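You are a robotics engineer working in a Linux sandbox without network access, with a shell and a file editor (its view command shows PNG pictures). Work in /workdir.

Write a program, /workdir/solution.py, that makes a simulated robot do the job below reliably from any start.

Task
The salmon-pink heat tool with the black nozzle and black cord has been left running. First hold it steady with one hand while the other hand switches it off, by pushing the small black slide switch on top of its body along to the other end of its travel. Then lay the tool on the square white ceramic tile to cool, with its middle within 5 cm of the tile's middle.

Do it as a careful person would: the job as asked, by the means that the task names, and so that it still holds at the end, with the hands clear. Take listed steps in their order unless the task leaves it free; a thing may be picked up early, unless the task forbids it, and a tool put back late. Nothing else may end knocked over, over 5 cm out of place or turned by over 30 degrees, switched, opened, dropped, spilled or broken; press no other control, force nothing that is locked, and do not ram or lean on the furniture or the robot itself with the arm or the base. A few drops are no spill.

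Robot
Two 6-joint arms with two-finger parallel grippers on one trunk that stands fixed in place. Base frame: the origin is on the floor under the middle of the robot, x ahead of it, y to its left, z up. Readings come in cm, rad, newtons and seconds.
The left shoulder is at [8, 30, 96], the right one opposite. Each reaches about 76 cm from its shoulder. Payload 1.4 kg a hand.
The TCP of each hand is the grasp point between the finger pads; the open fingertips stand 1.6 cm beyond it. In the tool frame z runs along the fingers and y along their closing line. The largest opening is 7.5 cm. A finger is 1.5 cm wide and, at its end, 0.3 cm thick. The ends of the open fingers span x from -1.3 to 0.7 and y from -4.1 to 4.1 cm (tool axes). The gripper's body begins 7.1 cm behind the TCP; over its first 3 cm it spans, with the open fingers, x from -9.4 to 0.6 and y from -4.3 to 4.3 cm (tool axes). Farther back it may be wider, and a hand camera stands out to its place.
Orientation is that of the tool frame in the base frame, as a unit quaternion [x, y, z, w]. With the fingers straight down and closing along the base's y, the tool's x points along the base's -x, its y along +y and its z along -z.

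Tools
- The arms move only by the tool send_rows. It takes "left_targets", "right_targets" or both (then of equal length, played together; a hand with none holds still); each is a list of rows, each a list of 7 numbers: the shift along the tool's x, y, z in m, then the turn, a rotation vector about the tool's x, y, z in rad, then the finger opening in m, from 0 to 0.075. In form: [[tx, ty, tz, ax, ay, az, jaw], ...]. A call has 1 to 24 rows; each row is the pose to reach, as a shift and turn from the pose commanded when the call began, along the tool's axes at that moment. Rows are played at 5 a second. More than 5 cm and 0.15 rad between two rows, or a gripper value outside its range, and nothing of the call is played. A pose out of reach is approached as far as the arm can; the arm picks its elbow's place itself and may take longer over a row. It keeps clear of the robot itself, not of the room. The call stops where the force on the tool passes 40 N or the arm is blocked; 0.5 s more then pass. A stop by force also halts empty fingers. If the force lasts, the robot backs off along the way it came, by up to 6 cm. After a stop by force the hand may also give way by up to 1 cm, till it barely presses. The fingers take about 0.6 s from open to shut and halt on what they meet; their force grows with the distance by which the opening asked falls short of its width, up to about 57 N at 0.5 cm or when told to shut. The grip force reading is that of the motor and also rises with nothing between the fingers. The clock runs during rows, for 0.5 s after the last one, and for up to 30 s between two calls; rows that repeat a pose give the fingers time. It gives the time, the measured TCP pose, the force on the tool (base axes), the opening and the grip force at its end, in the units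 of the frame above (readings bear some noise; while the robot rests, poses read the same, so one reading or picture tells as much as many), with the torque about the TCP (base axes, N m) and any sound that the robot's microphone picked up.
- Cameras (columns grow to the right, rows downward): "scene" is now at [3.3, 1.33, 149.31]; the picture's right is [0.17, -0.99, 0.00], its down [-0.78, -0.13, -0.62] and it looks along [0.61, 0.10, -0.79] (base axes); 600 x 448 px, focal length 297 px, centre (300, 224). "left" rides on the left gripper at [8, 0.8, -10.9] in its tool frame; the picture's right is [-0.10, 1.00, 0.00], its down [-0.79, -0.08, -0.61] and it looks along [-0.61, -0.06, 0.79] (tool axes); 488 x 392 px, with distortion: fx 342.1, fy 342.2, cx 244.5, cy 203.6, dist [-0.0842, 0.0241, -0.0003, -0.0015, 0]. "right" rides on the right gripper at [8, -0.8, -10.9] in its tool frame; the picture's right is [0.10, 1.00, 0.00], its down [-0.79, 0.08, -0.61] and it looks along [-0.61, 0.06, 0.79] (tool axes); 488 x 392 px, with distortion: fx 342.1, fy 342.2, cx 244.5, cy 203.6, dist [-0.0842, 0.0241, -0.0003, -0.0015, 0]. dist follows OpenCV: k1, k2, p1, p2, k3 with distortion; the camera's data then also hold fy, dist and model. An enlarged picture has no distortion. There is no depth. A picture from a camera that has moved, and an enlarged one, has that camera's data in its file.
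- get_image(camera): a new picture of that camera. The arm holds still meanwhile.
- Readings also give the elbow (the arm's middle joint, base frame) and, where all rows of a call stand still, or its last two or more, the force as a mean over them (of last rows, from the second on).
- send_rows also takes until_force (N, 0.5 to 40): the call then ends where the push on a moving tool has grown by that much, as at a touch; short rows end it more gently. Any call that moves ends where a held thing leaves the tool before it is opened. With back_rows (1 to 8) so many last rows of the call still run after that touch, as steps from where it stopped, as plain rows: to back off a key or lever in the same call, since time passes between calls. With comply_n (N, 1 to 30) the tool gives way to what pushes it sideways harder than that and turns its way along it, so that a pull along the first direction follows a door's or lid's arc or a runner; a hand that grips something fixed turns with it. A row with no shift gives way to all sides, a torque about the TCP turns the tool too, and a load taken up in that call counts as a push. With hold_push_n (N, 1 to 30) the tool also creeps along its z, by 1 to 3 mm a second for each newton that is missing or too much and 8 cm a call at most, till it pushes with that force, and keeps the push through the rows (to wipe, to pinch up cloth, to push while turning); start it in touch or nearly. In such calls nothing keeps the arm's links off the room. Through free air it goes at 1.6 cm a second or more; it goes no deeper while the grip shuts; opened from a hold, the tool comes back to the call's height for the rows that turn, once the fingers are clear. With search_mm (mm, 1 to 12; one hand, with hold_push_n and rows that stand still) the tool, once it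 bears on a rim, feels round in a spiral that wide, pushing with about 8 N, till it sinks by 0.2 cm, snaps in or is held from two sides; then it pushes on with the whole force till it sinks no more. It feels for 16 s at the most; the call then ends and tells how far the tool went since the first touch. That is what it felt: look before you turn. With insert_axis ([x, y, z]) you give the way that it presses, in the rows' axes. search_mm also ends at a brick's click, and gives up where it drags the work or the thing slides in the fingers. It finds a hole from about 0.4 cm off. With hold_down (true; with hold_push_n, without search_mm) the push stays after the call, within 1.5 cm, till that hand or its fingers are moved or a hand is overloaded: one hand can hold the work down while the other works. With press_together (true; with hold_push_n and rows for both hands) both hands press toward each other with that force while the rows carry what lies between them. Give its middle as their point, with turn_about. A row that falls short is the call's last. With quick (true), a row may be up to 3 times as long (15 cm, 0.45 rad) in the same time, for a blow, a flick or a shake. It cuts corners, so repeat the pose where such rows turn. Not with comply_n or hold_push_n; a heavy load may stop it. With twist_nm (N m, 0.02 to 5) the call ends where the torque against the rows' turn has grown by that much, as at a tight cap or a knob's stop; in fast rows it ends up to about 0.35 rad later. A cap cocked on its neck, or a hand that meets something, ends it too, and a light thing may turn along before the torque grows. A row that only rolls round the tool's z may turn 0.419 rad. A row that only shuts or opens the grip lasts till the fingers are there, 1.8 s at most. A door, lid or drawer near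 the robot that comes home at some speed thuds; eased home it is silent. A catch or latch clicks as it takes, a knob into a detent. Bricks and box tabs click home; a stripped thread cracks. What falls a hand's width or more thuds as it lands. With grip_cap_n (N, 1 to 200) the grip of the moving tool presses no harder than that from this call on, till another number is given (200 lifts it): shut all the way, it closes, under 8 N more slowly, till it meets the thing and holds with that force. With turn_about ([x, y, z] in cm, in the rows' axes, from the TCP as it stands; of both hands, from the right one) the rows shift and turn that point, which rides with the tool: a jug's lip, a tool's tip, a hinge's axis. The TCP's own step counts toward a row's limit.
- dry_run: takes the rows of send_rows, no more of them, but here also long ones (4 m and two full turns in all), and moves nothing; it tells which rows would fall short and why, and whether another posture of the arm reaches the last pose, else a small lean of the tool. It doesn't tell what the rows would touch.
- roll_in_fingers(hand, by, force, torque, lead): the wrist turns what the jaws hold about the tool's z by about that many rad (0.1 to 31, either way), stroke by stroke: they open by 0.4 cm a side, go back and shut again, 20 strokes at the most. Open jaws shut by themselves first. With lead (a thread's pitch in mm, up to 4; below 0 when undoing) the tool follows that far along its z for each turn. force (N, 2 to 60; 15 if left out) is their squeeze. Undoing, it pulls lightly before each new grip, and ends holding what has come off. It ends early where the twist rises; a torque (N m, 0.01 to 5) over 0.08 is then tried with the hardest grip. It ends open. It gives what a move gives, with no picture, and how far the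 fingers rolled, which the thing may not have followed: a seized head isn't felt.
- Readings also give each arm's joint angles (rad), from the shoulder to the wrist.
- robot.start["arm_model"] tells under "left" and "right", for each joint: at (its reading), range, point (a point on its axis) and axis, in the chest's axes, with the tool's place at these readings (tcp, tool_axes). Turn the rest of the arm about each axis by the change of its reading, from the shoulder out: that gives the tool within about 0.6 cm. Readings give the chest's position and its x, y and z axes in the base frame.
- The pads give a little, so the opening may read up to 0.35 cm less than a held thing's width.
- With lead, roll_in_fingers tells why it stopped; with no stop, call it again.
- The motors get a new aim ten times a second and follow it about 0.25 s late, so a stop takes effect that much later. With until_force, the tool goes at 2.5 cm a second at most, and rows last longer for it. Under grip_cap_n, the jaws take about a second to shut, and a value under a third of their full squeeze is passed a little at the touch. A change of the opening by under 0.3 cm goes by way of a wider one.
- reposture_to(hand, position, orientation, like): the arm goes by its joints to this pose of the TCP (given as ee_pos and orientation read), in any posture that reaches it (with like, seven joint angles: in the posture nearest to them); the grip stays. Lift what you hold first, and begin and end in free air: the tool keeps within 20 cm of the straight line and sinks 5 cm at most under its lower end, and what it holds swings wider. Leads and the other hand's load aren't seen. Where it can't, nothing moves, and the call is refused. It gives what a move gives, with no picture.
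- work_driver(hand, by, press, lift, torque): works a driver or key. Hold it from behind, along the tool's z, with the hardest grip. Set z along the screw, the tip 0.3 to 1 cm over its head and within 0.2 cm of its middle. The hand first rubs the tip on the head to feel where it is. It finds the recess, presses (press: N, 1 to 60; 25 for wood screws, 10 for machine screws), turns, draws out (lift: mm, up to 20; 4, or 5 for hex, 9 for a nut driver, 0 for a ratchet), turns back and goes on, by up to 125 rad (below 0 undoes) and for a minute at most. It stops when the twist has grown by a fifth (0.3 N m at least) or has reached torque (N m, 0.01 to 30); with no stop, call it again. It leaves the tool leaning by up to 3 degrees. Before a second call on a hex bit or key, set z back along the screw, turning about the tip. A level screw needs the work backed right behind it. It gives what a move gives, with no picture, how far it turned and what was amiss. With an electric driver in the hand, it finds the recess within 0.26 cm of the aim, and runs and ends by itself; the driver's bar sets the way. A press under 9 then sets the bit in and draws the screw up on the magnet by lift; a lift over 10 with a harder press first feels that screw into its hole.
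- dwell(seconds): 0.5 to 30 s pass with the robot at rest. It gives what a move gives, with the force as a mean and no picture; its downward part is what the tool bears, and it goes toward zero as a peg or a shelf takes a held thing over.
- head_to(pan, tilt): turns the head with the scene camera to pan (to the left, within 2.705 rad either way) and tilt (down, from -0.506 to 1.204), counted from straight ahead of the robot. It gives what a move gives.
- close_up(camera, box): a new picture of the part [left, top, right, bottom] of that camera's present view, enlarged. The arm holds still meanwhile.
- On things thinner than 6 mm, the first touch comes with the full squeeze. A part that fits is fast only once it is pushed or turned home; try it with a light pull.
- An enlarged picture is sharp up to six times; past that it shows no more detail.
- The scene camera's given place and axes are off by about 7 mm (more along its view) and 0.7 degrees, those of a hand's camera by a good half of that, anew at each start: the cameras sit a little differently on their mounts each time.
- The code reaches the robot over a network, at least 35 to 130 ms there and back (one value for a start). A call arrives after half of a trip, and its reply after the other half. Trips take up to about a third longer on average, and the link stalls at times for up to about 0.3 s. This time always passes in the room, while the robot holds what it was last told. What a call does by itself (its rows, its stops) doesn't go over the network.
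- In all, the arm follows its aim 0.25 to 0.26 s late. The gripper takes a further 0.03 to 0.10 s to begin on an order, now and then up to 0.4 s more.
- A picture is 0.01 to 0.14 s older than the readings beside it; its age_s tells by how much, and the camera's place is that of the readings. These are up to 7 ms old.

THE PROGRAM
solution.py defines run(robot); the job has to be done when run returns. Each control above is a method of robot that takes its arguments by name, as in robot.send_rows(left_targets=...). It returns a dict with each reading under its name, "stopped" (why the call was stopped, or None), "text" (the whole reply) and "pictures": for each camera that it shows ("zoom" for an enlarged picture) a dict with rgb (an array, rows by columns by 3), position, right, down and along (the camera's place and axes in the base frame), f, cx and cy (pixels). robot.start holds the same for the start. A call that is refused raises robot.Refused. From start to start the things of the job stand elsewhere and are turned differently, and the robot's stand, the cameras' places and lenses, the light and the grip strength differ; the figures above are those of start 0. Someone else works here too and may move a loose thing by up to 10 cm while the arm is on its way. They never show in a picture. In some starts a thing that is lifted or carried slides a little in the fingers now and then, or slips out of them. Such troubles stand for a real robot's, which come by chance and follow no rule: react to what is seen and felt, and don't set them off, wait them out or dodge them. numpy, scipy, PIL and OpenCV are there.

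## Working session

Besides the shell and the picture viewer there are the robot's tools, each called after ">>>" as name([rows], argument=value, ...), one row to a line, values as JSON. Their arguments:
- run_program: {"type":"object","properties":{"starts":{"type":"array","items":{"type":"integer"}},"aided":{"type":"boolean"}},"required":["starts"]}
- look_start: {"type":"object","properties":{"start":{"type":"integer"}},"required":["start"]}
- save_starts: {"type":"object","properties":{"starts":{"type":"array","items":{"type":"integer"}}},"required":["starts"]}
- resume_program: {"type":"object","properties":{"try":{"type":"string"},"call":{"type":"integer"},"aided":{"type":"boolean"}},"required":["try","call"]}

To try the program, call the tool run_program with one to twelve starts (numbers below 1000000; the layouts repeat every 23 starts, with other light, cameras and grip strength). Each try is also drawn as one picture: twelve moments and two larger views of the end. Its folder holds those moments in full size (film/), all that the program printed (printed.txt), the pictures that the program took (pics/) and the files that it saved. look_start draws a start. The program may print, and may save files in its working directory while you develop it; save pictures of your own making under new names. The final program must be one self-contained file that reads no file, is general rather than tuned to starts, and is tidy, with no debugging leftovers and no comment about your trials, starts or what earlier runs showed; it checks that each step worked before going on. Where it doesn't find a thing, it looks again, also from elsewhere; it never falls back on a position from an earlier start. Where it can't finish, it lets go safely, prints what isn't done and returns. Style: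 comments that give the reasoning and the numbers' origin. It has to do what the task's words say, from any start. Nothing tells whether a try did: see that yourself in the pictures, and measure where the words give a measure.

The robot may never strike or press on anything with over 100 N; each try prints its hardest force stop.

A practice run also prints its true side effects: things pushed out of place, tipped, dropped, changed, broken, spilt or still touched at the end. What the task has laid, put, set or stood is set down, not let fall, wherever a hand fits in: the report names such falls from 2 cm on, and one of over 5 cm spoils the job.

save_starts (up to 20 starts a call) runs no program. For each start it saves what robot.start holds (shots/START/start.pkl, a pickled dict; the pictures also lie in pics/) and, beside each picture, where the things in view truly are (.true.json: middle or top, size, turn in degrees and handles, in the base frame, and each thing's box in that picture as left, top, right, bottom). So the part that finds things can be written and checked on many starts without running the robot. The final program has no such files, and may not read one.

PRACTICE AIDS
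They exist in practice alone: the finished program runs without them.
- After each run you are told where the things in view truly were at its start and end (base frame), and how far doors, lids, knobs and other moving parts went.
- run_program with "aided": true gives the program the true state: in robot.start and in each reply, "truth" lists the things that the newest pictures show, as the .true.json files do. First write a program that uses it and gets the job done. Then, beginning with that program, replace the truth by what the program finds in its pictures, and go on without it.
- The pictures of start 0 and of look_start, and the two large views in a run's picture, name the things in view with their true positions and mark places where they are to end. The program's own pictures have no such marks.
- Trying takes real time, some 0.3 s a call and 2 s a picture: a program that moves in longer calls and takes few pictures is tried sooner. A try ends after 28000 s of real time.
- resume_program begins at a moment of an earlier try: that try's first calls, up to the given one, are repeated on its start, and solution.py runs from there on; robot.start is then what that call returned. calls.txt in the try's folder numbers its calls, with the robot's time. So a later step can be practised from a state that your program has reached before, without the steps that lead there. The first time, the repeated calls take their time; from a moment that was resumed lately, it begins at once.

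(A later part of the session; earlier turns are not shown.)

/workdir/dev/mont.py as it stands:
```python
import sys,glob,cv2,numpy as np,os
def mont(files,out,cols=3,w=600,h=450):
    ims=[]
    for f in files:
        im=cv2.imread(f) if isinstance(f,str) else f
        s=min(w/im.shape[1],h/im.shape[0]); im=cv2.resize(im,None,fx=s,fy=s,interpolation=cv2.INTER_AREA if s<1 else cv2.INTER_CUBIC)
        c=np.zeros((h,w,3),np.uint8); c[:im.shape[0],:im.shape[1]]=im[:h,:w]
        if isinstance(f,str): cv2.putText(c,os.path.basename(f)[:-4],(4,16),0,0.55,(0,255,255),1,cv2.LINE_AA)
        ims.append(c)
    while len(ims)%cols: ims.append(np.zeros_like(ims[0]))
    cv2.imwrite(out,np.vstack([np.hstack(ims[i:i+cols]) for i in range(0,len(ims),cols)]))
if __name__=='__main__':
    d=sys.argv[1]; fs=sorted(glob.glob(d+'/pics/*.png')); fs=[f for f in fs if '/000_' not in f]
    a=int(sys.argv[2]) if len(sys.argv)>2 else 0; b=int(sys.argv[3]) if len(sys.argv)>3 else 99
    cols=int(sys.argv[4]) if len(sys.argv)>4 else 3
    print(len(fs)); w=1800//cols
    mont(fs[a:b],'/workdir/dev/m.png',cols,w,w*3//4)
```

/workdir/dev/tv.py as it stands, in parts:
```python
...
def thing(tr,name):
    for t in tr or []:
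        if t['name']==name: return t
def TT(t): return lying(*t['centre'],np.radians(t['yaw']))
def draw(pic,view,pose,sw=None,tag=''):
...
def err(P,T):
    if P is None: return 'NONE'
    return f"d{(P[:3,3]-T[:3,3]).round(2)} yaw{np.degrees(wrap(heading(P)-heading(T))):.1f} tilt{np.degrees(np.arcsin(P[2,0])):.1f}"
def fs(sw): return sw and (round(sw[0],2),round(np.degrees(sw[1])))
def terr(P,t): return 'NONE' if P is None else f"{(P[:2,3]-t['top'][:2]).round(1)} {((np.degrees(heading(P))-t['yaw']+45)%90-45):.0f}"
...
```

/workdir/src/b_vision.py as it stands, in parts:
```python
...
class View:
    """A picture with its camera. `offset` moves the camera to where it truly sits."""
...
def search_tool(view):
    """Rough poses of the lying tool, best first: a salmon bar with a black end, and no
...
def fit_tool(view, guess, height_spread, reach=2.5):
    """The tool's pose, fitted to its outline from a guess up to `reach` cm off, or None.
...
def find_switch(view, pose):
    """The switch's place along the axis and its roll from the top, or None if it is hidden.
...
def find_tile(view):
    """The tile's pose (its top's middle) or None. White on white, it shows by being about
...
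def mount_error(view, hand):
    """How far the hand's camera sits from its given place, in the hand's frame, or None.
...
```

```bash
cd /workdir/dev; ls ../src; cat > tv2.py <<'E'
from tv import *
ims=[]
for d in sorted(glob.glob('../runs/006_*')):
    log=pickle.load(open(d+'/log.pkl','rb')); L={e['tag']:e for e in log}
    tr=L['startscene']['truth']; T=TT(thing(tr,'craft heat tool'))
    v=View(L['tile']['pic']); print(d[12:],'tile',terr(find_tile(v),thing(tr,'drying tile')))
    g=search_tool(View(L['startscene']['pic']))[0]
    e=L['tool']; v=View(e['pic']); t0=time.time(); P=fit_tool(v,g,0.3); t1=time.time(); sw=P is not None and find_switch(v,P)
    print('   zoom',err(P,T),fs(sw),round(t1-t0,2),round(time.time()-t1,2)); ims.append(draw(e['pic'],v,P,sw,d[12:]))
    m=mount_error(View(L['startleft']['pic']),L['startleft']['L'])
    for tag in ('hover','near'):
        e=L[tag]; v=View(e['pic'],e['L'][:3,:3]@m); Q=fit_tool(v,P if P is not None else g,1.5); sw=Q is not None and find_switch(v,Q)
        m2=mount_error(View(e['pic']),e['L'])
        print('  ',tag,err(Q,T),fs(sw),m.round(2),m2 if m2 is None else m2.round(2)); ims.append(draw(e['pic'],v,Q,sw,tag))
mont(ims,'m.png',6,320,250)
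E
python3 tv2.py
```

```text
a_head.py
b_vision.py
start0 tile [ 0.4 -0.8] 1
   zoom d[ 0.29 -0.74 -0.07] yaw2.1 tilt1.2 (1.1, 6) 0.05 0.05
   hover d[ 0.45 -0.06 -0.21] yaw1.0 tilt1.0 (1.06, 3) [-0.25 -0.32  0.13] None
   near d[ 0.27 -0.38  0.06] yaw1.1 tilt1.4 (1.14, 0) [-0.25 -0.32  0.13] [-0.3  -0.29  0.19]
start1 tile [-1.6  0.9] 0
   zoom d[-1.51  0.41 -0.03] yaw0.6 tilt-0.2 (1.14, -1) 0.05 0.05
   hover d[-0.58  0.14 -0.42] yaw-1.5 tilt-0.5 (1.26, 1) [ 0.3   0.04 -0.08] None
   near d[-0.32  0.12 -0.3 ] yaw-1.9 tilt-0.9 (1.3, 2) [ 0.3   0.04 -0.08] [ 0.31  0.05 -0.05]
start10 tile [0.5 0.4] 0
   zoom d[ 0.78  0.29 -0.02] yaw-0.7 tilt-0.5 (1.06, -2) 0.05 0.04
   hover d[ 0.01  0.02 -0.06] yaw-0.5 tilt-0.5 (1.1, -1) [0.43 0.58 0.03] [0.47 0.47 0.06]
   near d[ 0.1   0.1  -0.03] yaw-0.1 tilt0.0 (1.22, 0) [0.43 0.58 0.03] [0.5  0.51 0.01]
start12 tile [0.8 0.4] 1
   zoom d[0.84 0.65 0.  ] yaw-0.4 tilt1.4 None 0.05 0.04
   hover d[-0.35 -0.   -0.78] yaw-1.3 tilt0.5 (1.46, -1) [ 0.03  0.45 -0.29] [ 0.09  0.44 -0.31]
   near d[-0.15  0.06 -0.47] yaw-1.4 tilt-1.4 (1.26, -1) [ 0.03  0.45 -0.29] [ 0.08  0.44 -0.35]
start14 tile [1.3 0.1] 2
   zoom d[1.32 0.32 0.06] yaw0.1 tilt-1.4 (0.82, 0) 0.05 0.05
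   hover d[ 0.95 -0.88  0.06] yaw1.1 tilt-1.7 (0.86, -1) [ 0.46  0.28 -0.12] [ 0.48  0.3  -0.13]
   near d[ 0.7  -0.86  0.06] yaw1.1 tilt-1.9 (0.86, 0) [ 0.46  0.28 -0.12] [ 0.46  0.27 -0.19]
start15 tile [-0.7 -0.8] -1
   zoom d[-0.26 -0.84 -0.03] yaw-0.5 tilt0.4 (0.98, 0) 0.05 0.06
   hover d[-0.79  1.2  -1.14] yaw-1.1 tilt2.8 (0.5, -3) [0.34 0.34 0.74] [0.36 0.35 0.64]
   near d[-0.51  0.92 -0.97] yaw-1.2 tilt3.8 (0.46, -3) [0.34 0.34 0.74] None
start16 tile [0.4 1.1] 1
   zoom d[0.08 0.76 0.02] yaw-0.8 tilt1.1 (1.1, -1) 0.05 0.05
   hover d[ 2.85 -0.82  2.27] yaw-0.3 tilt7.0 (1.26, 3) [-0.21 -0.36  0.08] [-0.34 -0.32 -0.04]
   near d[ 0.01 -0.2  -0.22] yaw0.1 tilt3.3 (1.22, -1) [-0.21 -0.36  0.08] [-0.33 -0.37 -0.04]
start19 tile [ 1.2 -0.4] 0
   zoom d[ 1.1   0.08 -0.  ] yaw-0.0 tilt0.6 (1.06, -5) 0.05 0.04
   hover d[ 0.61 -0.41  0.26] yaw-0.6 tilt0.5 (1.22, 2) [-0.37 -0.21  0.32] None
   near d[ 0.41 -0.24  0.49] yaw-0.7 tilt0.5 (1.26, 0) [-0.37 -0.21  0.32] [-0.31 -0.23  0.24]
start22 tile [-1.3  0. ] -1
   zoom d[-1.33 -0.47 -0.16] yaw1.9 tilt1.9 None 0.05 0.04
   hover d[ 0.01 -0.47 -0.25] yaw2.5 tilt0.6 (0.82, 4) [ 0.47  0.37 -0.5 ] [ 0.56  0.37 -0.48]
   near d[ 0.14 -0.24 -0.05] yaw2.3 tilt-0.4 (0.66, 5) [ 0.47  0.37 -0.5 ] [ 0.55  0.38 -0.5 ]
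start27 tile [-0.5  0.7] 1
   zoom d[-0.35  0.33 -0.05] yaw-0.0 tilt2.0 (0.78, 0) 0.05 0.04
   hover d[ 0.78 -0.58  0.13] yaw-1.3 tilt0.4 (0.94, 1) [ 0.29 -0.29 -0.12] [ 0.28 -0.31 -0.1 ]
   near d[ 0.35 -0.66  0.3 ] yaw-1.5 tilt-1.3 (0.78, 2) [ 0.29 -0.29 -0.12] [ 0.28 -0.34 -0.16]
start6 tile [ 0.7 -1.2] 0
   zoom d[ 0.49 -1.23 -0.15] yaw1.7 tilt0.1 None 0.05 0.04
   hover d[ 0.38 -0.05 -0.08] yaw-3.5 tilt0.3 (0.62, 2) [-1.17 -0.22  1.27] [-1.16 -0.39  1.24]
   near d[ 0.3  -0.24 -0.08] yaw-3.6 tilt0.3 (0.86, 2) [-1.17 -0.22  1.27] [-1.3  -0.39  1.44]
start9 tile [0.3 0.8] 0
   zoom d[ 0.91  0.96 -0.  ] yaw-0.1 tilt1.9 (1.06, 0) 0.05 0.04
   hover d[ 0.46  0.03 -0.1 ] yaw-1.8 tilt1.7 (0.98, 2) [ 0.27 -0.37  0.16] [ 0.3  -0.37  0.19]
   near d[-0.01 -0.41  0.23] yaw-1.8 tilt2.3 (1.34, 0) [ 0.27 -0.37  0.16] [ 0.28 -0.37  0.13]
```

View /workdir/dev/m.png

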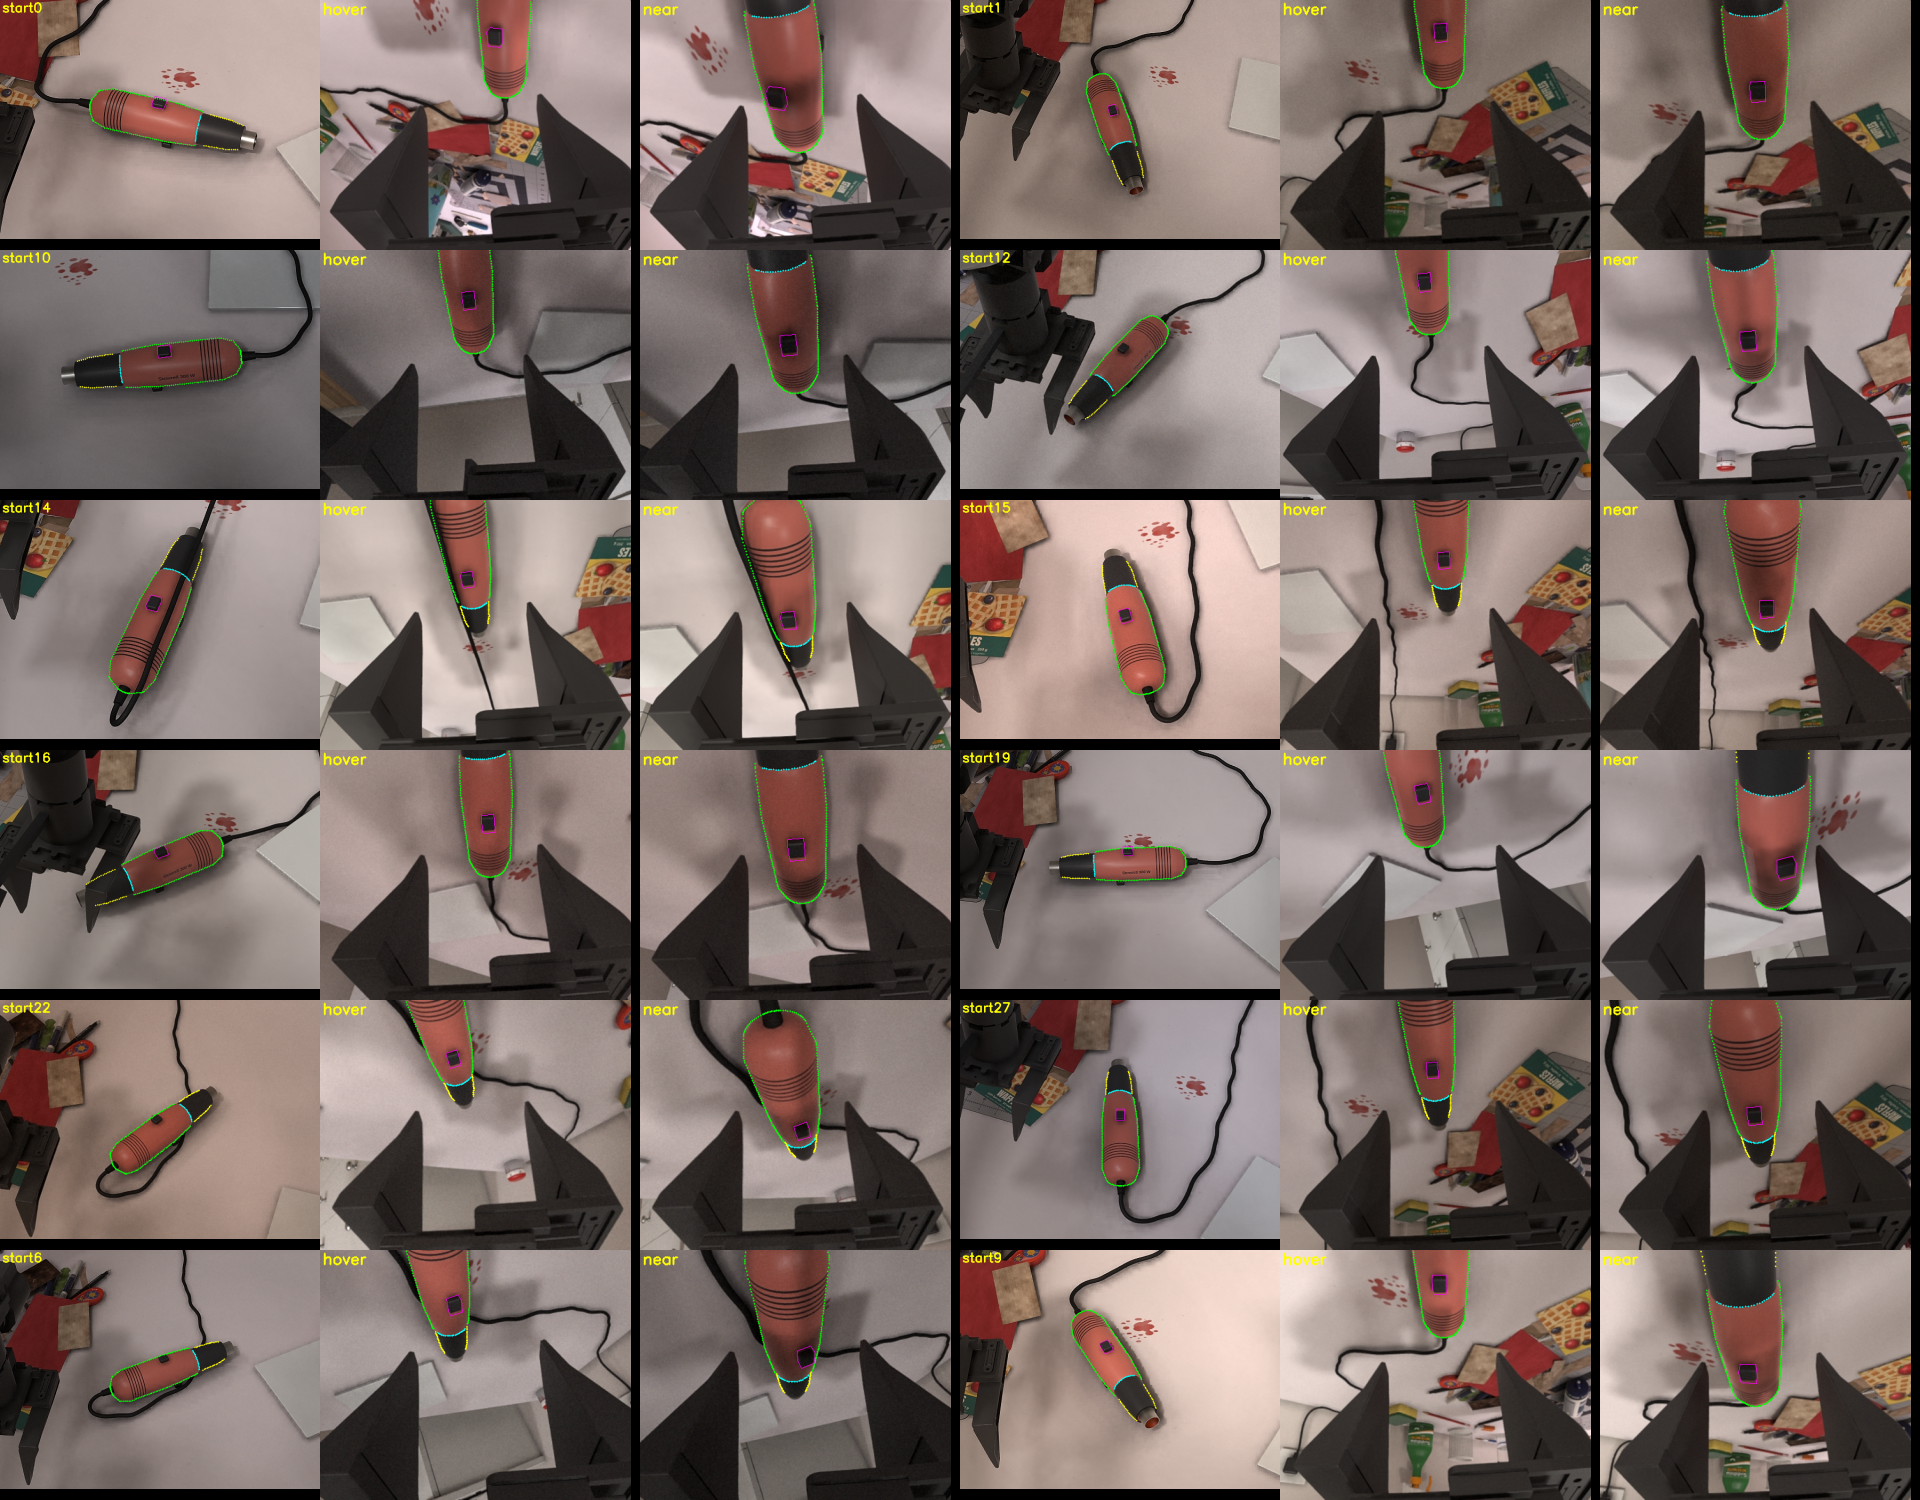

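```bash
cd /workdir && ls -la . src dev runs | head -120 && cat src/a_head.py
```

```text
.:
total 40
drwxr-xr-x  8 agent agent 4096 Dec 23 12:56 .
drwxr-xr-x 22 root  root  4096 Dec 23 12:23 ..
drwxr-xr-x  2 agent agent 4096 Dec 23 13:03 dev
drwxr-xr-x  2 agent agent 4096 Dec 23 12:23 pics
drwxr-xr-x 17 agent agent 4096 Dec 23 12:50 runs
drwxr-xr-x 25 agent agent 4096 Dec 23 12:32 shots
-rw-r--r--  1 agent agent 5179 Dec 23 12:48 solution.py
drwxr-xr-x  2 agent agent 4096 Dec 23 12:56 src
drwxr-xr-x  3 agent agent 4096 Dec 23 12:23 start0

dev:
total 12924
drwxr-xr-x 2 agent agent    4096 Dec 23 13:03 .
drwxr-xr-x 8 agent agent    4096 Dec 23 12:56 ..
-rw-r--r-- 1 agent agent    4400 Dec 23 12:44 base.py
-rw-r--r-- 1 agent agent     993 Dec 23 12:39 e1.py
-rw-r--r-- 1 agent agent    1993 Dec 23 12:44 e2.py
-rw-r--r-- 1 agent agent     779 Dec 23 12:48 e3.py
-rw-r--r-- 1 agent agent 3992908 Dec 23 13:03 m.png
-rw-r--r-- 1 agent agent 2454360 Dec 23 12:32 m0.png
-rw-r--r-- 1 agent agent 2367891 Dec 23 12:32 m1.png
-rw-r--r-- 1 agent agent 2314733 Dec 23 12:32 m2.png
-rw-r--r-- 1 agent agent 2029100 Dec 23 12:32 m3.png
-rw-r--r-- 1 agent agent    1008 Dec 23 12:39 mont.py
-rw-r--r-- 1 agent agent    1046 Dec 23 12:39 t1.py
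-rw-r--r-- 1 agent agent     779 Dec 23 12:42 t2.py
-rw-r--r-- 1 agent agent     461 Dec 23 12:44 t3.py
-rw-r--r-- 1 agent agent     684 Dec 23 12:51 t4.py
-rw-r--r-- 1 agent agent    1625 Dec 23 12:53 t5.py
-rw-r--r-- 1 agent agent    1746 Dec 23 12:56 tv.py
-rw-r--r-- 1 agent agent    1032 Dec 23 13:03 tv2.py

runs:
total 68
drwxr-xr-x 17 agent agent 4096 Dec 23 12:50 .
drwxr-xr-x  8 agent agent 4096 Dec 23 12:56 ..
drwxr-xr-x  4 agent agent 4096 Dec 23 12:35 003_start0
drwxr-xr-x  4 agent agent 4096 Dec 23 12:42 004_start17
drwxr-xr-x  4 agent agent 4096 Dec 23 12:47 005_start17
drwxr-xr-x  4 agent agent 4096 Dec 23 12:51 006_start0
drwxr-xr-x  4 agent agent 4096 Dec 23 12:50 006_start1
drwxr-xr-x  4 agent agent 4096 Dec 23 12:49 006_start10
drwxr-xr-x  4 agent agent 4096 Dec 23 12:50 006_start12
drwxr-xr-x  4 agent agent 4096 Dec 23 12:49 006_start14
drwxr-xr-x  4 agent agent 4096 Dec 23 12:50 006_start15
drwxr-xr-x  4 agent agent 4096 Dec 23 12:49 006_start16
drwxr-xr-x  4 agent agent 4096 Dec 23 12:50 006_start19
drwxr-xr-x  4 agent agent 4096 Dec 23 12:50 006_start22
drwxr-xr-x  4 agent agent 4096 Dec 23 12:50 006_start27
drwxr-xr-x  4 agent agent 4096 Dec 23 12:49 006_start6
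drwxr-xr-x  4 agent agent 4096 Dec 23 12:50 006_start9

src:
total 32
drwxr-xr-x 2 agent agent  4096 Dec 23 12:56 .
drwxr-xr-x 8 agent agent  4096 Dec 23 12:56 ..
-rw-r--r-- 1 agent agent  3039 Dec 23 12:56 a_head.py
-rw-r--r-- 1 agent agent 17209 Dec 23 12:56 b_vision.py
"""Switch off the heat tool and lay it on the ceramic tile.

The left hand takes the tool by the rear of its barrel and holds it down on the table at a
place that both arms reach. The right hand slides the switch back with its shut fingertips.
The left hand then carries the tool to the tile. Where the tool lies so that its rear cannot
be taken, the left hand first turns it by its middle and sets it down again.

Lengths are in cm and angles in rad unless a name says otherwise. Poses are 4 x 4 matrices.
The heat tool's frame has its origin at the tool's middle, x along its axis toward the cord
and z up.
"""
import itertools
from collections import namedtuple

import cv2
import numpy as np
from scipy.spatial.transform import Rotation

# ---------------------------------------------------------------- the things of the job

# Outline of the heat tool as (x, radius), measured in an enlarged side view.
BODY = np.array([(-4.0, 2.0), (-3.65, 2.1), (-0.15, 2.4), (7.35, 2.4), (8.85, 1.9), (9.55, 0.8)])
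NOZZLE = np.array([(-9.15, 1.42), (-7.55, 1.72), (-4.0, 1.9)])
RADIUS = 2.4
HALF_LENGTH = 10.7
# The switch is a block on top of the barrel. Its middle travels 0.9 cm: it runs the tool
# at the nozzle's end of the travel and stops it at the cord's end.
SWITCH_SIZE = (1.4, 1.1, 0.65)
SWITCH_ON, SWITCH_OFF = 0.9, 1.8
TILE_SIDE, TILE_THICKNESS = 15.0, 0.7
# The table's height only sets the plane in which the head camera searches. Every grasp
# and every set-down goes by what the hand's own camera and joints measure.
TABLE_Z = 76.0
# The part of the table that the arms reach, as x and y ranges.
WORK_AREA = ((28.0, 88.0), (-35.0, 45.0))


class Setback(Exception):
    """A step did not work; the hands let go and the job is taken up from a fresh look."""


# ---------------------------------------------------------------- poses

def turn(x=0.0, y=0.0, z=0.0):
    """The pose that only turns, by this rotation vector."""
    pose = np.eye(4)
    pose[:3, :3] = cv2.Rodrigues(np.array([x, y, z], float))[0]
    return pose


def shift(x=0.0, y=0.0, z=0.0):
    pose = np.eye(4)
    pose[:3, 3] = x, y, z
    return pose


def apply(pose, points):
    return np.asarray(points, float) @ pose[:3, :3].T + pose[:3, 3]


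def invert(pose):
    result = np.eye(4)
    result[:3, :3] = pose[:3, :3].T
    result[:3, 3] = -pose[:3, :3].T @ pose[:3, 3]
    return result


def rotation_vector(pose):
    return Rotation.from_matrix(pose[:3, :3]).as_rotvec()


def wrap(angle):
    return (angle + np.pi) % (2 * np.pi) - np.pi


def heading(pose):
    return np.arctan2(pose[1, 0], pose[0, 0])


def lying(x, y, z, yaw):
    """The pose of the heat tool lying level."""
    return shift(x, y, z) @ turn(z=yaw)


def upright(pose):
    """The same axis and middle, rolled about the axis till z points up."""
    return shift(*pose[:3, 3]) @ turn(z=heading(pose)) @ turn(y=-np.arcsin(pose[2, 0]))


def distance(a, b):
    """The level distance between the origins of two poses."""
    return float(np.linalg.norm(a[:2, 3] - b[:2, 3]))
```

```bash
cd /workdir && cat src/b_vision.py
```

```text
# ---------------------------------------------------------------- seeing

class View:
    """A picture with its camera. `offset` moves the camera to where it truly sits."""

    def __init__(self, picture, offset=(0.0, 0.0, 0.0)):
        self.origin = np.asarray(picture["position"], float) + offset
        self.axes = np.array([picture[key] for key in ("right", "down", "along")], float)
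        self.f = picture["f"]
        self.matrix = np.array([[self.f, 0, picture["cx"]],
                                [0, picture.get("fy", self.f), picture["cy"]], [0, 0, 1]], float)
        self.dist = np.asarray(picture.get("dist", np.zeros(5)), float)
        rgb = cv2.GaussianBlur(picture["rgb"].astype(np.float32), (0, 0), 0.7)
        red, green, blue = cv2.split(rgb + 2)
        self.height, self.width = red.shape
        self.value = rgb.max(axis=2)
        # Colour ratios stay the same in light and shade. The log of red over green is 0.5 to
        # 0.7 on the tool's body and under 0.2 on the table. Wood and orange have less blue.
        self.redness = np.log(red / green)
        blueness = np.log(blue / green)
        self.salmon = ((self.redness > 0.36) & (self.redness < 0.95) & (blueness > -0.3)
                       & (blueness < 0.08) & (red > 30)).astype(np.float32)
        self.red_excess = red - green
        self.table_value = float(np.percentile(self.value, 80))

    def local(self, points):
        return (np.asarray(points, float) - self.origin) @ self.axes.T

    def project(self, points):
        local = self.local(points)
        depth = np.maximum(local[..., 2], 1.0)
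        # The lens's formula folds back far outside the picture, hence the clip.
        x, y = (np.clip(local[..., i] / depth, -1.6, 1.6) if self.dist.any()
                else local[..., i] / depth for i in (0, 1))
        k1, k2, p1, p2, _ = self.dist
        r2 = x * x + y * y
        gain = 1 + k1 * r2 + k2 * r2 * r2
        x, y = (x * gain + 2 * p1 * x * y + p2 * (r2 + 2 * x * x),
                y * gain + 2 * p2 * x * y + p1 * (r2 + 2 * y * y))
        return np.stack([x, y], -1) * np.diag(self.matrix)[:2] + self.matrix[:2, 2]

    def rays(self, pixels):
        pixels = np.asarray(pixels, float).reshape(-1, 1, 2)
        flat = cv2.undistortPoints(pixels, self.matrix, self.dist)[:, 0]
        return np.column_stack([flat, np.ones(len(flat))]) @ self.axes

    def shows(self, pixels, border=2):
        return ((pixels > border) & (pixels < (self.width - 1 - border,
                                               self.height - 1 - border))).all(axis=-1)

    @staticmethod
    def sample(channel, pixels):
        return cv2.remap(channel, pixels.astype(np.float32), None, cv2.INTER_LINEAR,
                         borderMode=cv2.BORDER_REPLICATE)

    def from_above(self, channels, xs, ys, z):
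        """The channels laid onto the level plane at z (rows along x), and where it is seen."""
        grid = np.stack(np.broadcast_arrays(xs[:, None], ys[None, :], z), -1)
        pixels = self.project(grid)
        return [self.sample(channel, pixels) for channel in channels], self.shows(pixels)


def search_tool(view):
    """Rough poses of the lying tool, best first: a salmon bar with a black end, and no
    salmon around it. That tells it from the red cards and the paint stain."""
    cell = 0.5
    xs, ys = (np.arange(low, high, cell) for low, high in WORK_AREA)
    z = TABLE_Z + RADIUS
    black = ((view.value < 0.45 * view.table_value) & (view.redness < 0.3)).astype(np.float32)
    (salmon, black), seen = view.from_above([view.salmon, black], xs, ys, z)
    salmon, black = salmon * seen, black * seen
    dx, dy = np.mgrid[-28:29, -28:29] * cell
    yaws = np.radians(np.arange(0, 360, 10))
    scores = []
    for yaw in yaws:
        along = dx * np.cos(yaw) + dy * np.sin(yaw)
        across = np.abs(dy * np.cos(yaw) - dx * np.sin(yaw))
        body = (along > -3.8) & (along < 9) & (across < 2)
        nozzle = (along > -8.8) & (along < -4.5) & (across < 1.4)
        around = (np.abs(along - 2.8) < 10) & (across < 5) & ((across > 3.4) | (along > 10.8)
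                                                              | (along < -5.2))
        scores.append(cv2.filter2D(salmon, -1, body / body.sum() - around / around.sum())
                      + 0.3 * cv2.filter2D(black, -1, nozzle / nozzle.sum()))
    scores = np.array(scores)
    poses = []
    while len(poses) < 3 and scores.max() > 0.55:
        k, i, j = np.unravel_index(scores.argmax(), scores.shape)
        poses.append(lying(xs[i], ys[j], z, yaws[k]))
        # The same place may come once more, with the tool the other way round.
        alike = np.abs(wrap(yaws - yaws[k])) < 2
        scores[alike, max(i - 16, 0):i + 16, max(j - 16, 0):j + 16] = 0
    return poses


def rings(profile, count=72):
    """Points on the rings of a body of revolution."""
    angles = np.linspace(0, 2 * np.pi, count, endpoint=False)
    return np.array([(x, r * np.cos(a), r * np.sin(a)) for x, r in profile for a in angles])


BODY_RINGS, NOZZLE_RINGS = rings(BODY), rings(NOZZLE)


def silhouette(view, pose, points):
    """Points about 0.25 cm apart on the outline of a convex part, each with its neighbour,
    in the tool's frame and in an order that keeps the part on one side."""
    local = view.local(apply(pose, points))
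    flat = (local[:, :2] / np.maximum(local[:, 2:], 1.0)).astype(np.float32)
    hull = points[cv2.convexHull(flat * 1000, returnPoints=False)[:, 0]]
    chain = []
    for a, b in zip(hull, np.roll(hull, -1, axis=0)):
        chain.extend(np.linspace(a, b, int(np.linalg.norm(b - a) / 0.25) + 1, endpoint=False))
    return np.array(chain), np.roll(chain, -1, axis=0)


SIDE, BORDER, NOZZLE_SIDE = range(3)


def expected_edges(view, pose):
    """Where the picture should show edges: points in the tool's frame, their outward
    normals in the picture and their kind."""
    eye = apply(invert(pose), view.origin)
    body, body_next = silhouette(view, pose, BODY_RINGS)
    nozzle, nozzle_next = silhouette(view, pose, NOZZLE_RINGS)
    side = body[:, 0] > BODY[0, 0] + 0.01
    free = (nozzle[:, 0] > NOZZLE[0, 0] + 0.01) & (nozzle[:, 0] < NOZZLE[-1, 0] - 0.8)
    # The near half of the ring where salmon meets black fixes the place along the axis.
    angles = np.arctan2(eye[2], eye[1]) + np.linspace(-0.9, 0.9, 25)
    ring = np.column_stack([np.full(25, BODY[0, 0]), BODY[0, 1] * np.cos(angles),
                            BODY[0, 1] * np.sin(angles)])
    # From behind, at under 14 degrees to the axis, the barrel's bulge hides that ring.
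    ring_seen = np.full(24, np.hypot(*eye[1:]) - RADIUS > 0.25 * (eye[0] - BODY[0, 0]))
    points = np.vstack([body[side], ring[:-1][ring_seen], nozzle[free]])
    following = np.vstack([body_next[side], ring[1:][ring_seen], nozzle_next[free]])
    kinds = np.repeat([SIDE, BORDER, NOZZLE_SIDE], [side.sum(), ring_seen.sum(), free.sum()])
    inner = np.array([(3.0, 0, 0), (3.0, 0, 0), (-6.0, 0, 0)])[kinds]
    pixels = view.project(apply(pose, points))
    tangents = view.project(apply(pose, following)) - pixels
    normals = tangents[:, ::-1] * (1, -1) / (np.linalg.norm(tangents, axis=1)[:, None] + 1e-9)
    normals *= np.sign(np.sum(normals * (pixels - view.project(apply(pose, inner))), 1))[:, None]
    return points, normals, kinds


def find_edges(view, pixels, normals, kinds, reach):
    """For each expected edge, how many pixels along its normal the picture shows it, and
    whether it shows it at all within `reach` pixels."""
    span, depth = int(reach) + 2, 4
    steps = np.arange(-span - depth, span + depth + 1)
    lines = pixels[:, None] + steps[None, :, None] * normals[:, None]
    excess, value, salmon = (view.sample(channel, lines)
                             for channel in (view.red_excess, view.value, view.salmon))

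    def both_sides(profile, near, far):
        columns = np.arange(depth, len(steps) - depth)
        return [np.mean([profile[:, columns + sign * k] for k in range(near, far + 1)], axis=0)
                for sign in (-1, 1)]

    excess_in, excess_out = both_sides(excess, 1, 2)
    sharp_in, sharp_out = both_sides(value, 1, 2)
    value_in, value_out = both_sides(value, 3, 4)
    salmon_in, salmon_out = both_sides(salmon, 2, 4)
    black_out = value_out < 0.55 * value_in
    leaves_salmon = (salmon_in > 0.6) & (salmon_out < 0.4)
    kind = kinds[:, None]
    # Black beside the barrel is a finger or the cord, which may hide the true outline.
    fits = np.where(kind == NOZZLE_SIDE, (value_in < 0.6 * value_out) & (salmon_in < 0.4)
                    & (salmon_out < 0.4), leaves_salmon & (black_out == (kind == BORDER)))
    fits &= view.shows(lines[:, depth:-depth], depth)
    strength = np.where(kind == NOZZLE_SIDE, sharp_out - sharp_in, excess_in - excess_out)
    peak = np.zeros_like(fits)
    peak[:, 1:-1] = (strength[:, 1:-1] >= strength[:, :-2]) & (strength[:, 1:-1] > strength[:, 2:])
    offsets = steps[depth:-depth]
    merit = fits * peak * strength * np.exp(-0.5 * (offsets / reach) ** 2)
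    best = np.clip(merit.argmax(axis=1), 1, len(offsets) - 2)
    rows = np.arange(len(best))
    left, middle, right = (strength[rows, best + k] for k in (-1, 0, 1))
    fraction = 0.5 * (right - left) / np.maximum(2 * middle - left - right, 1e-6)
    return offsets[best] + np.clip(fraction, -0.5, 0.5), merit.max(axis=1) > 3


def fit_tool(view, guess, height_spread, reach=2.5):
    """The tool's pose, fitted to its outline from a guess up to `reach` cm off, or None.
    The known thickness gives the distance; the guess only settles what the picture leaves
    open, as when the tool is seen end-on."""
    def moved(change):
        return shift(*change[:3]) @ guess @ turn(0, change[3], change[4])

    spread = np.array([3.0, 3.0, height_spread, 0.07, 0.2])
    change = np.zeros(5)
    for search in [s for s in (2.5, 2.5, 1.5, 1.5, 0.8, 0.8, 0.4, 0.4, 0.25, 0.25) if s <= reach]:
        points, normals, kinds = expected_edges(view, moved(change))
        world = apply(moved(change), points)
        pixels = view.project(world)
        size = np.maximum(view.local(world)[:, 2], 1.0) / view.f
        found, valid = find_edges(view, pixels, normals, kinds, max(search / np.median(size), 3))
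        if valid.sum() < 20:
            return None
        slopes = np.column_stack([
            np.sum((view.project(apply(moved(change + 1e-3 * unit), points)) - pixels)
                   * normals, axis=1) * size / 1e-3 for unit in np.eye(5)])
        error, step = found * size, np.zeros(5)
        for _ in range(6):
            weights = valid / (1 + ((error - slopes @ step) / (0.25 * search)) ** 2) ** 2
            # Neighbouring points err alike, so each counts as if it were good to 0.3 cm only.
            weighted = slopes.T * weights / 0.3 ** 2
            step = np.linalg.solve(weighted @ slopes + np.diag(spread ** -2),
                                   weighted @ error - change / spread ** 2)
        change += step
    agree = valid & (np.abs(error - slopes @ step) < np.maximum(0.1, size))
    in_picture = view.shows(pixels) & (kinds != NOZZLE_SIDE)
    if np.sum(agree & in_picture) < max(25, 0.3 * in_picture.sum()):
        return None
    return upright(moved(change))


def find_switch(view, pose):
    """The switch's place along the axis and its roll from the top, or None if it is hidden.
    A block is tried at each place; black on the salmon speaks for it, anything light against."""
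    body = view.project(apply(pose, BODY_RINGS))
    on_body = np.zeros(view.value.shape, np.uint8)
    cv2.fillConvexPoly(on_body, cv2.convexHull(body.astype(np.int32)), 1)
    paint = (on_body > 0) & (view.salmon > 0)
    if paint.sum() < 50:
        return None
    black = ((view.red_excess < 0.4 * np.median(view.red_excess[paint]))
             & (view.value < 0.8 * np.median(view.value[paint])))
    evidence = np.where(black, np.where(on_body, 1.0, 0.2), -1.0)
    length, width, height = SWITCH_SIZE
    block = np.array(list(itertools.product((-length / 2, length / 2), (-width / 2, width / 2),
                                            (RADIUS - 0.05, RADIUS + height))))

    def match(x, roll):
        corners = view.project(apply(pose @ turn(x=roll), block + (x, 0, 0)))
        if not view.shows(corners, 1).all():
            return -np.inf, 0.0
        low, high = np.floor(corners.min(axis=0)).astype(int), corners.max(axis=0).astype(int) + 2
        mask = np.zeros((high - low)[::-1], np.uint8)
        cv2.fillConvexPoly(mask, cv2.convexHull(((corners - low) * 16).astype(np.int32)), 1,
                           shift=4)
        patch = evidence[low[1]:high[1], low[0]:high[0]][mask > 0]
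        return patch.mean(), np.mean(patch > 0)

    # Only the side that faces the camera is searched: the black foot lies opposite the switch.
    eye = apply(invert(pose), view.origin)
    rolls = np.arctan2(-eye[1], eye[2]) + np.arange(-1.3, 1.31, 0.07)
    places = np.arange(SWITCH_ON - 0.6, SWITCH_OFF + 0.7, 0.2)
    x, roll = max(itertools.product(places, rolls), key=lambda p: match(*p)[0])
    fine = itertools.product(x + np.arange(-0.24, 0.25, 0.04), roll + np.arange(-0.1, 0.11, 0.02))
    x, roll = max(fine, key=lambda p: match(*p)[0])
    score, share = match(x, roll)
    return (float(x), float(roll)) if score > 0.25 and share > 0.7 else None


def find_tile(view):
    """The tile's pose (its top's middle) or None. White on white, it shows by being about
    5 % less red than the table and by the dark line around it. Each side is judged by itself,
    so that the arm, the tool or the table's edge may spoil one of them."""
    cell = 0.25
    middle = np.mean(WORK_AREA, axis=1)
    offsets = np.arange(-180, 181) * cell
    z = TABLE_Z + TILE_THICKNESS
    (redness, light), seen = view.from_above([view.redness, np.log(view.value + 2)],
                                             middle[0] + offsets, middle[1] + offsets, z)
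    white = seen & (light > np.log(0.4 * view.table_value)) & (redness < 0.3)
    layers = np.dstack([redness, light, white]).astype(np.float32)
    half, length = int(TILE_SIDE / 2 / cell), int((TILE_SIDE - 1.5) / cell) | 1
    best = (0.0, None)
    for degrees in range(0, 90, 3):
        spin = cv2.getRotationMatrix2D((180, 180), degrees, 1)
        redness, light, white = cv2.split(cv2.warpAffine(layers, spin, (361, 361)))
        sides = []
        for axis, sign in itertools.product((0, 1), (1, -1)):
            def at(image, cm):
                return np.roll(image, -sign * round(cm / cell), axis)

            usable = (at(white, -0.5) > 0.9) & (at(white, -1.5) > 0.9)
            tint = (at(redness, 1) + at(redness, 1.5) - at(redness, -0.5) - at(redness, -1)) / 2
            tint = np.clip(tint / 0.05, -1, 1) * (at(white, 1.25) > 0.9)
            line = np.clip((at(light, -0.5) - np.minimum(at(light, 0.25), at(light, 0.5))) / 0.1,
                           -1, 1) * (at(white, 0.5) > 0.9)
            edge = cv2.blur(usable * (0.6 * tint + 0.4 * line), (length, 1) if axis == 0
                            else (1, length))
            sides.append(np.roll(edge, -sign * half, axis))
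        score = np.mean(np.sort(sides, axis=0) * np.array([1, 1.5, 1, 0.5])[:, None, None], axis=0)
        row, column = np.unravel_index(score.argmax(), score.shape)
        if score[row, column] > best[0]:
            column_0, row_0 = cv2.invertAffineTransform(spin) @ (column, row, 1)
            place = middle + (np.array([row_0, column_0]) - 180) * cell
            best = (score[row, column], lying(*place, z, -np.radians(degrees)))
    return best[1] if best[0] > 0.3 else None


# The corner of each open fingertip that is outermost in the hand's picture, in the hand's
# frame: from the gripper's given measures, rounded off by a millimetre.
FINGERTIPS = np.array([(0.65, -3.9, 1.5), (0.65, 3.9, 1.5)])


def mount_error(view, hand):
    """How far the hand's camera sits from its given place, in the hand's frame, or None.
    The two open fingertips are a known length apart, which fixes all three directions."""
    tips = []
    for column, row in view.project(apply(hand, FINGERTIPS)).astype(int):
        left, top = column - 40, row - 40
        window = view.value[top:top + 90, left:left + 80]
        finger, ground = np.percentile(window[-12:], 10), np.median(window[:40])
        if ground < 2 * finger:
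            return None
        _, labels = cv2.connectedComponents((window < 0.55 * finger + 0.45 * ground)
                                            .astype(np.uint8))
        rows, columns = np.nonzero(labels == 1 + np.bincount(labels[-1])[1:].argmax())
        tips.append((left + columns[rows < rows.min() + 4].mean(), top + rows.min()))
    first, second = view.rays(tips) @ hand[:3, :3]
    span = FINGERTIPS[1] - FINGERTIPS[0]
    ranges = np.linalg.lstsq(np.column_stack([-first, second]), span, rcond=None)[0]
    misfit = np.linalg.norm(ranges[1] * second - ranges[0] * first - span)
    camera = FINGERTIPS.mean(axis=0) - (ranges[0] * first + ranges[1] * second) / 2
    error = camera - apply(invert(hand), view.origin)
    return error if misfit < 0.15 and np.linalg.norm(error) < 2.2 else None
```

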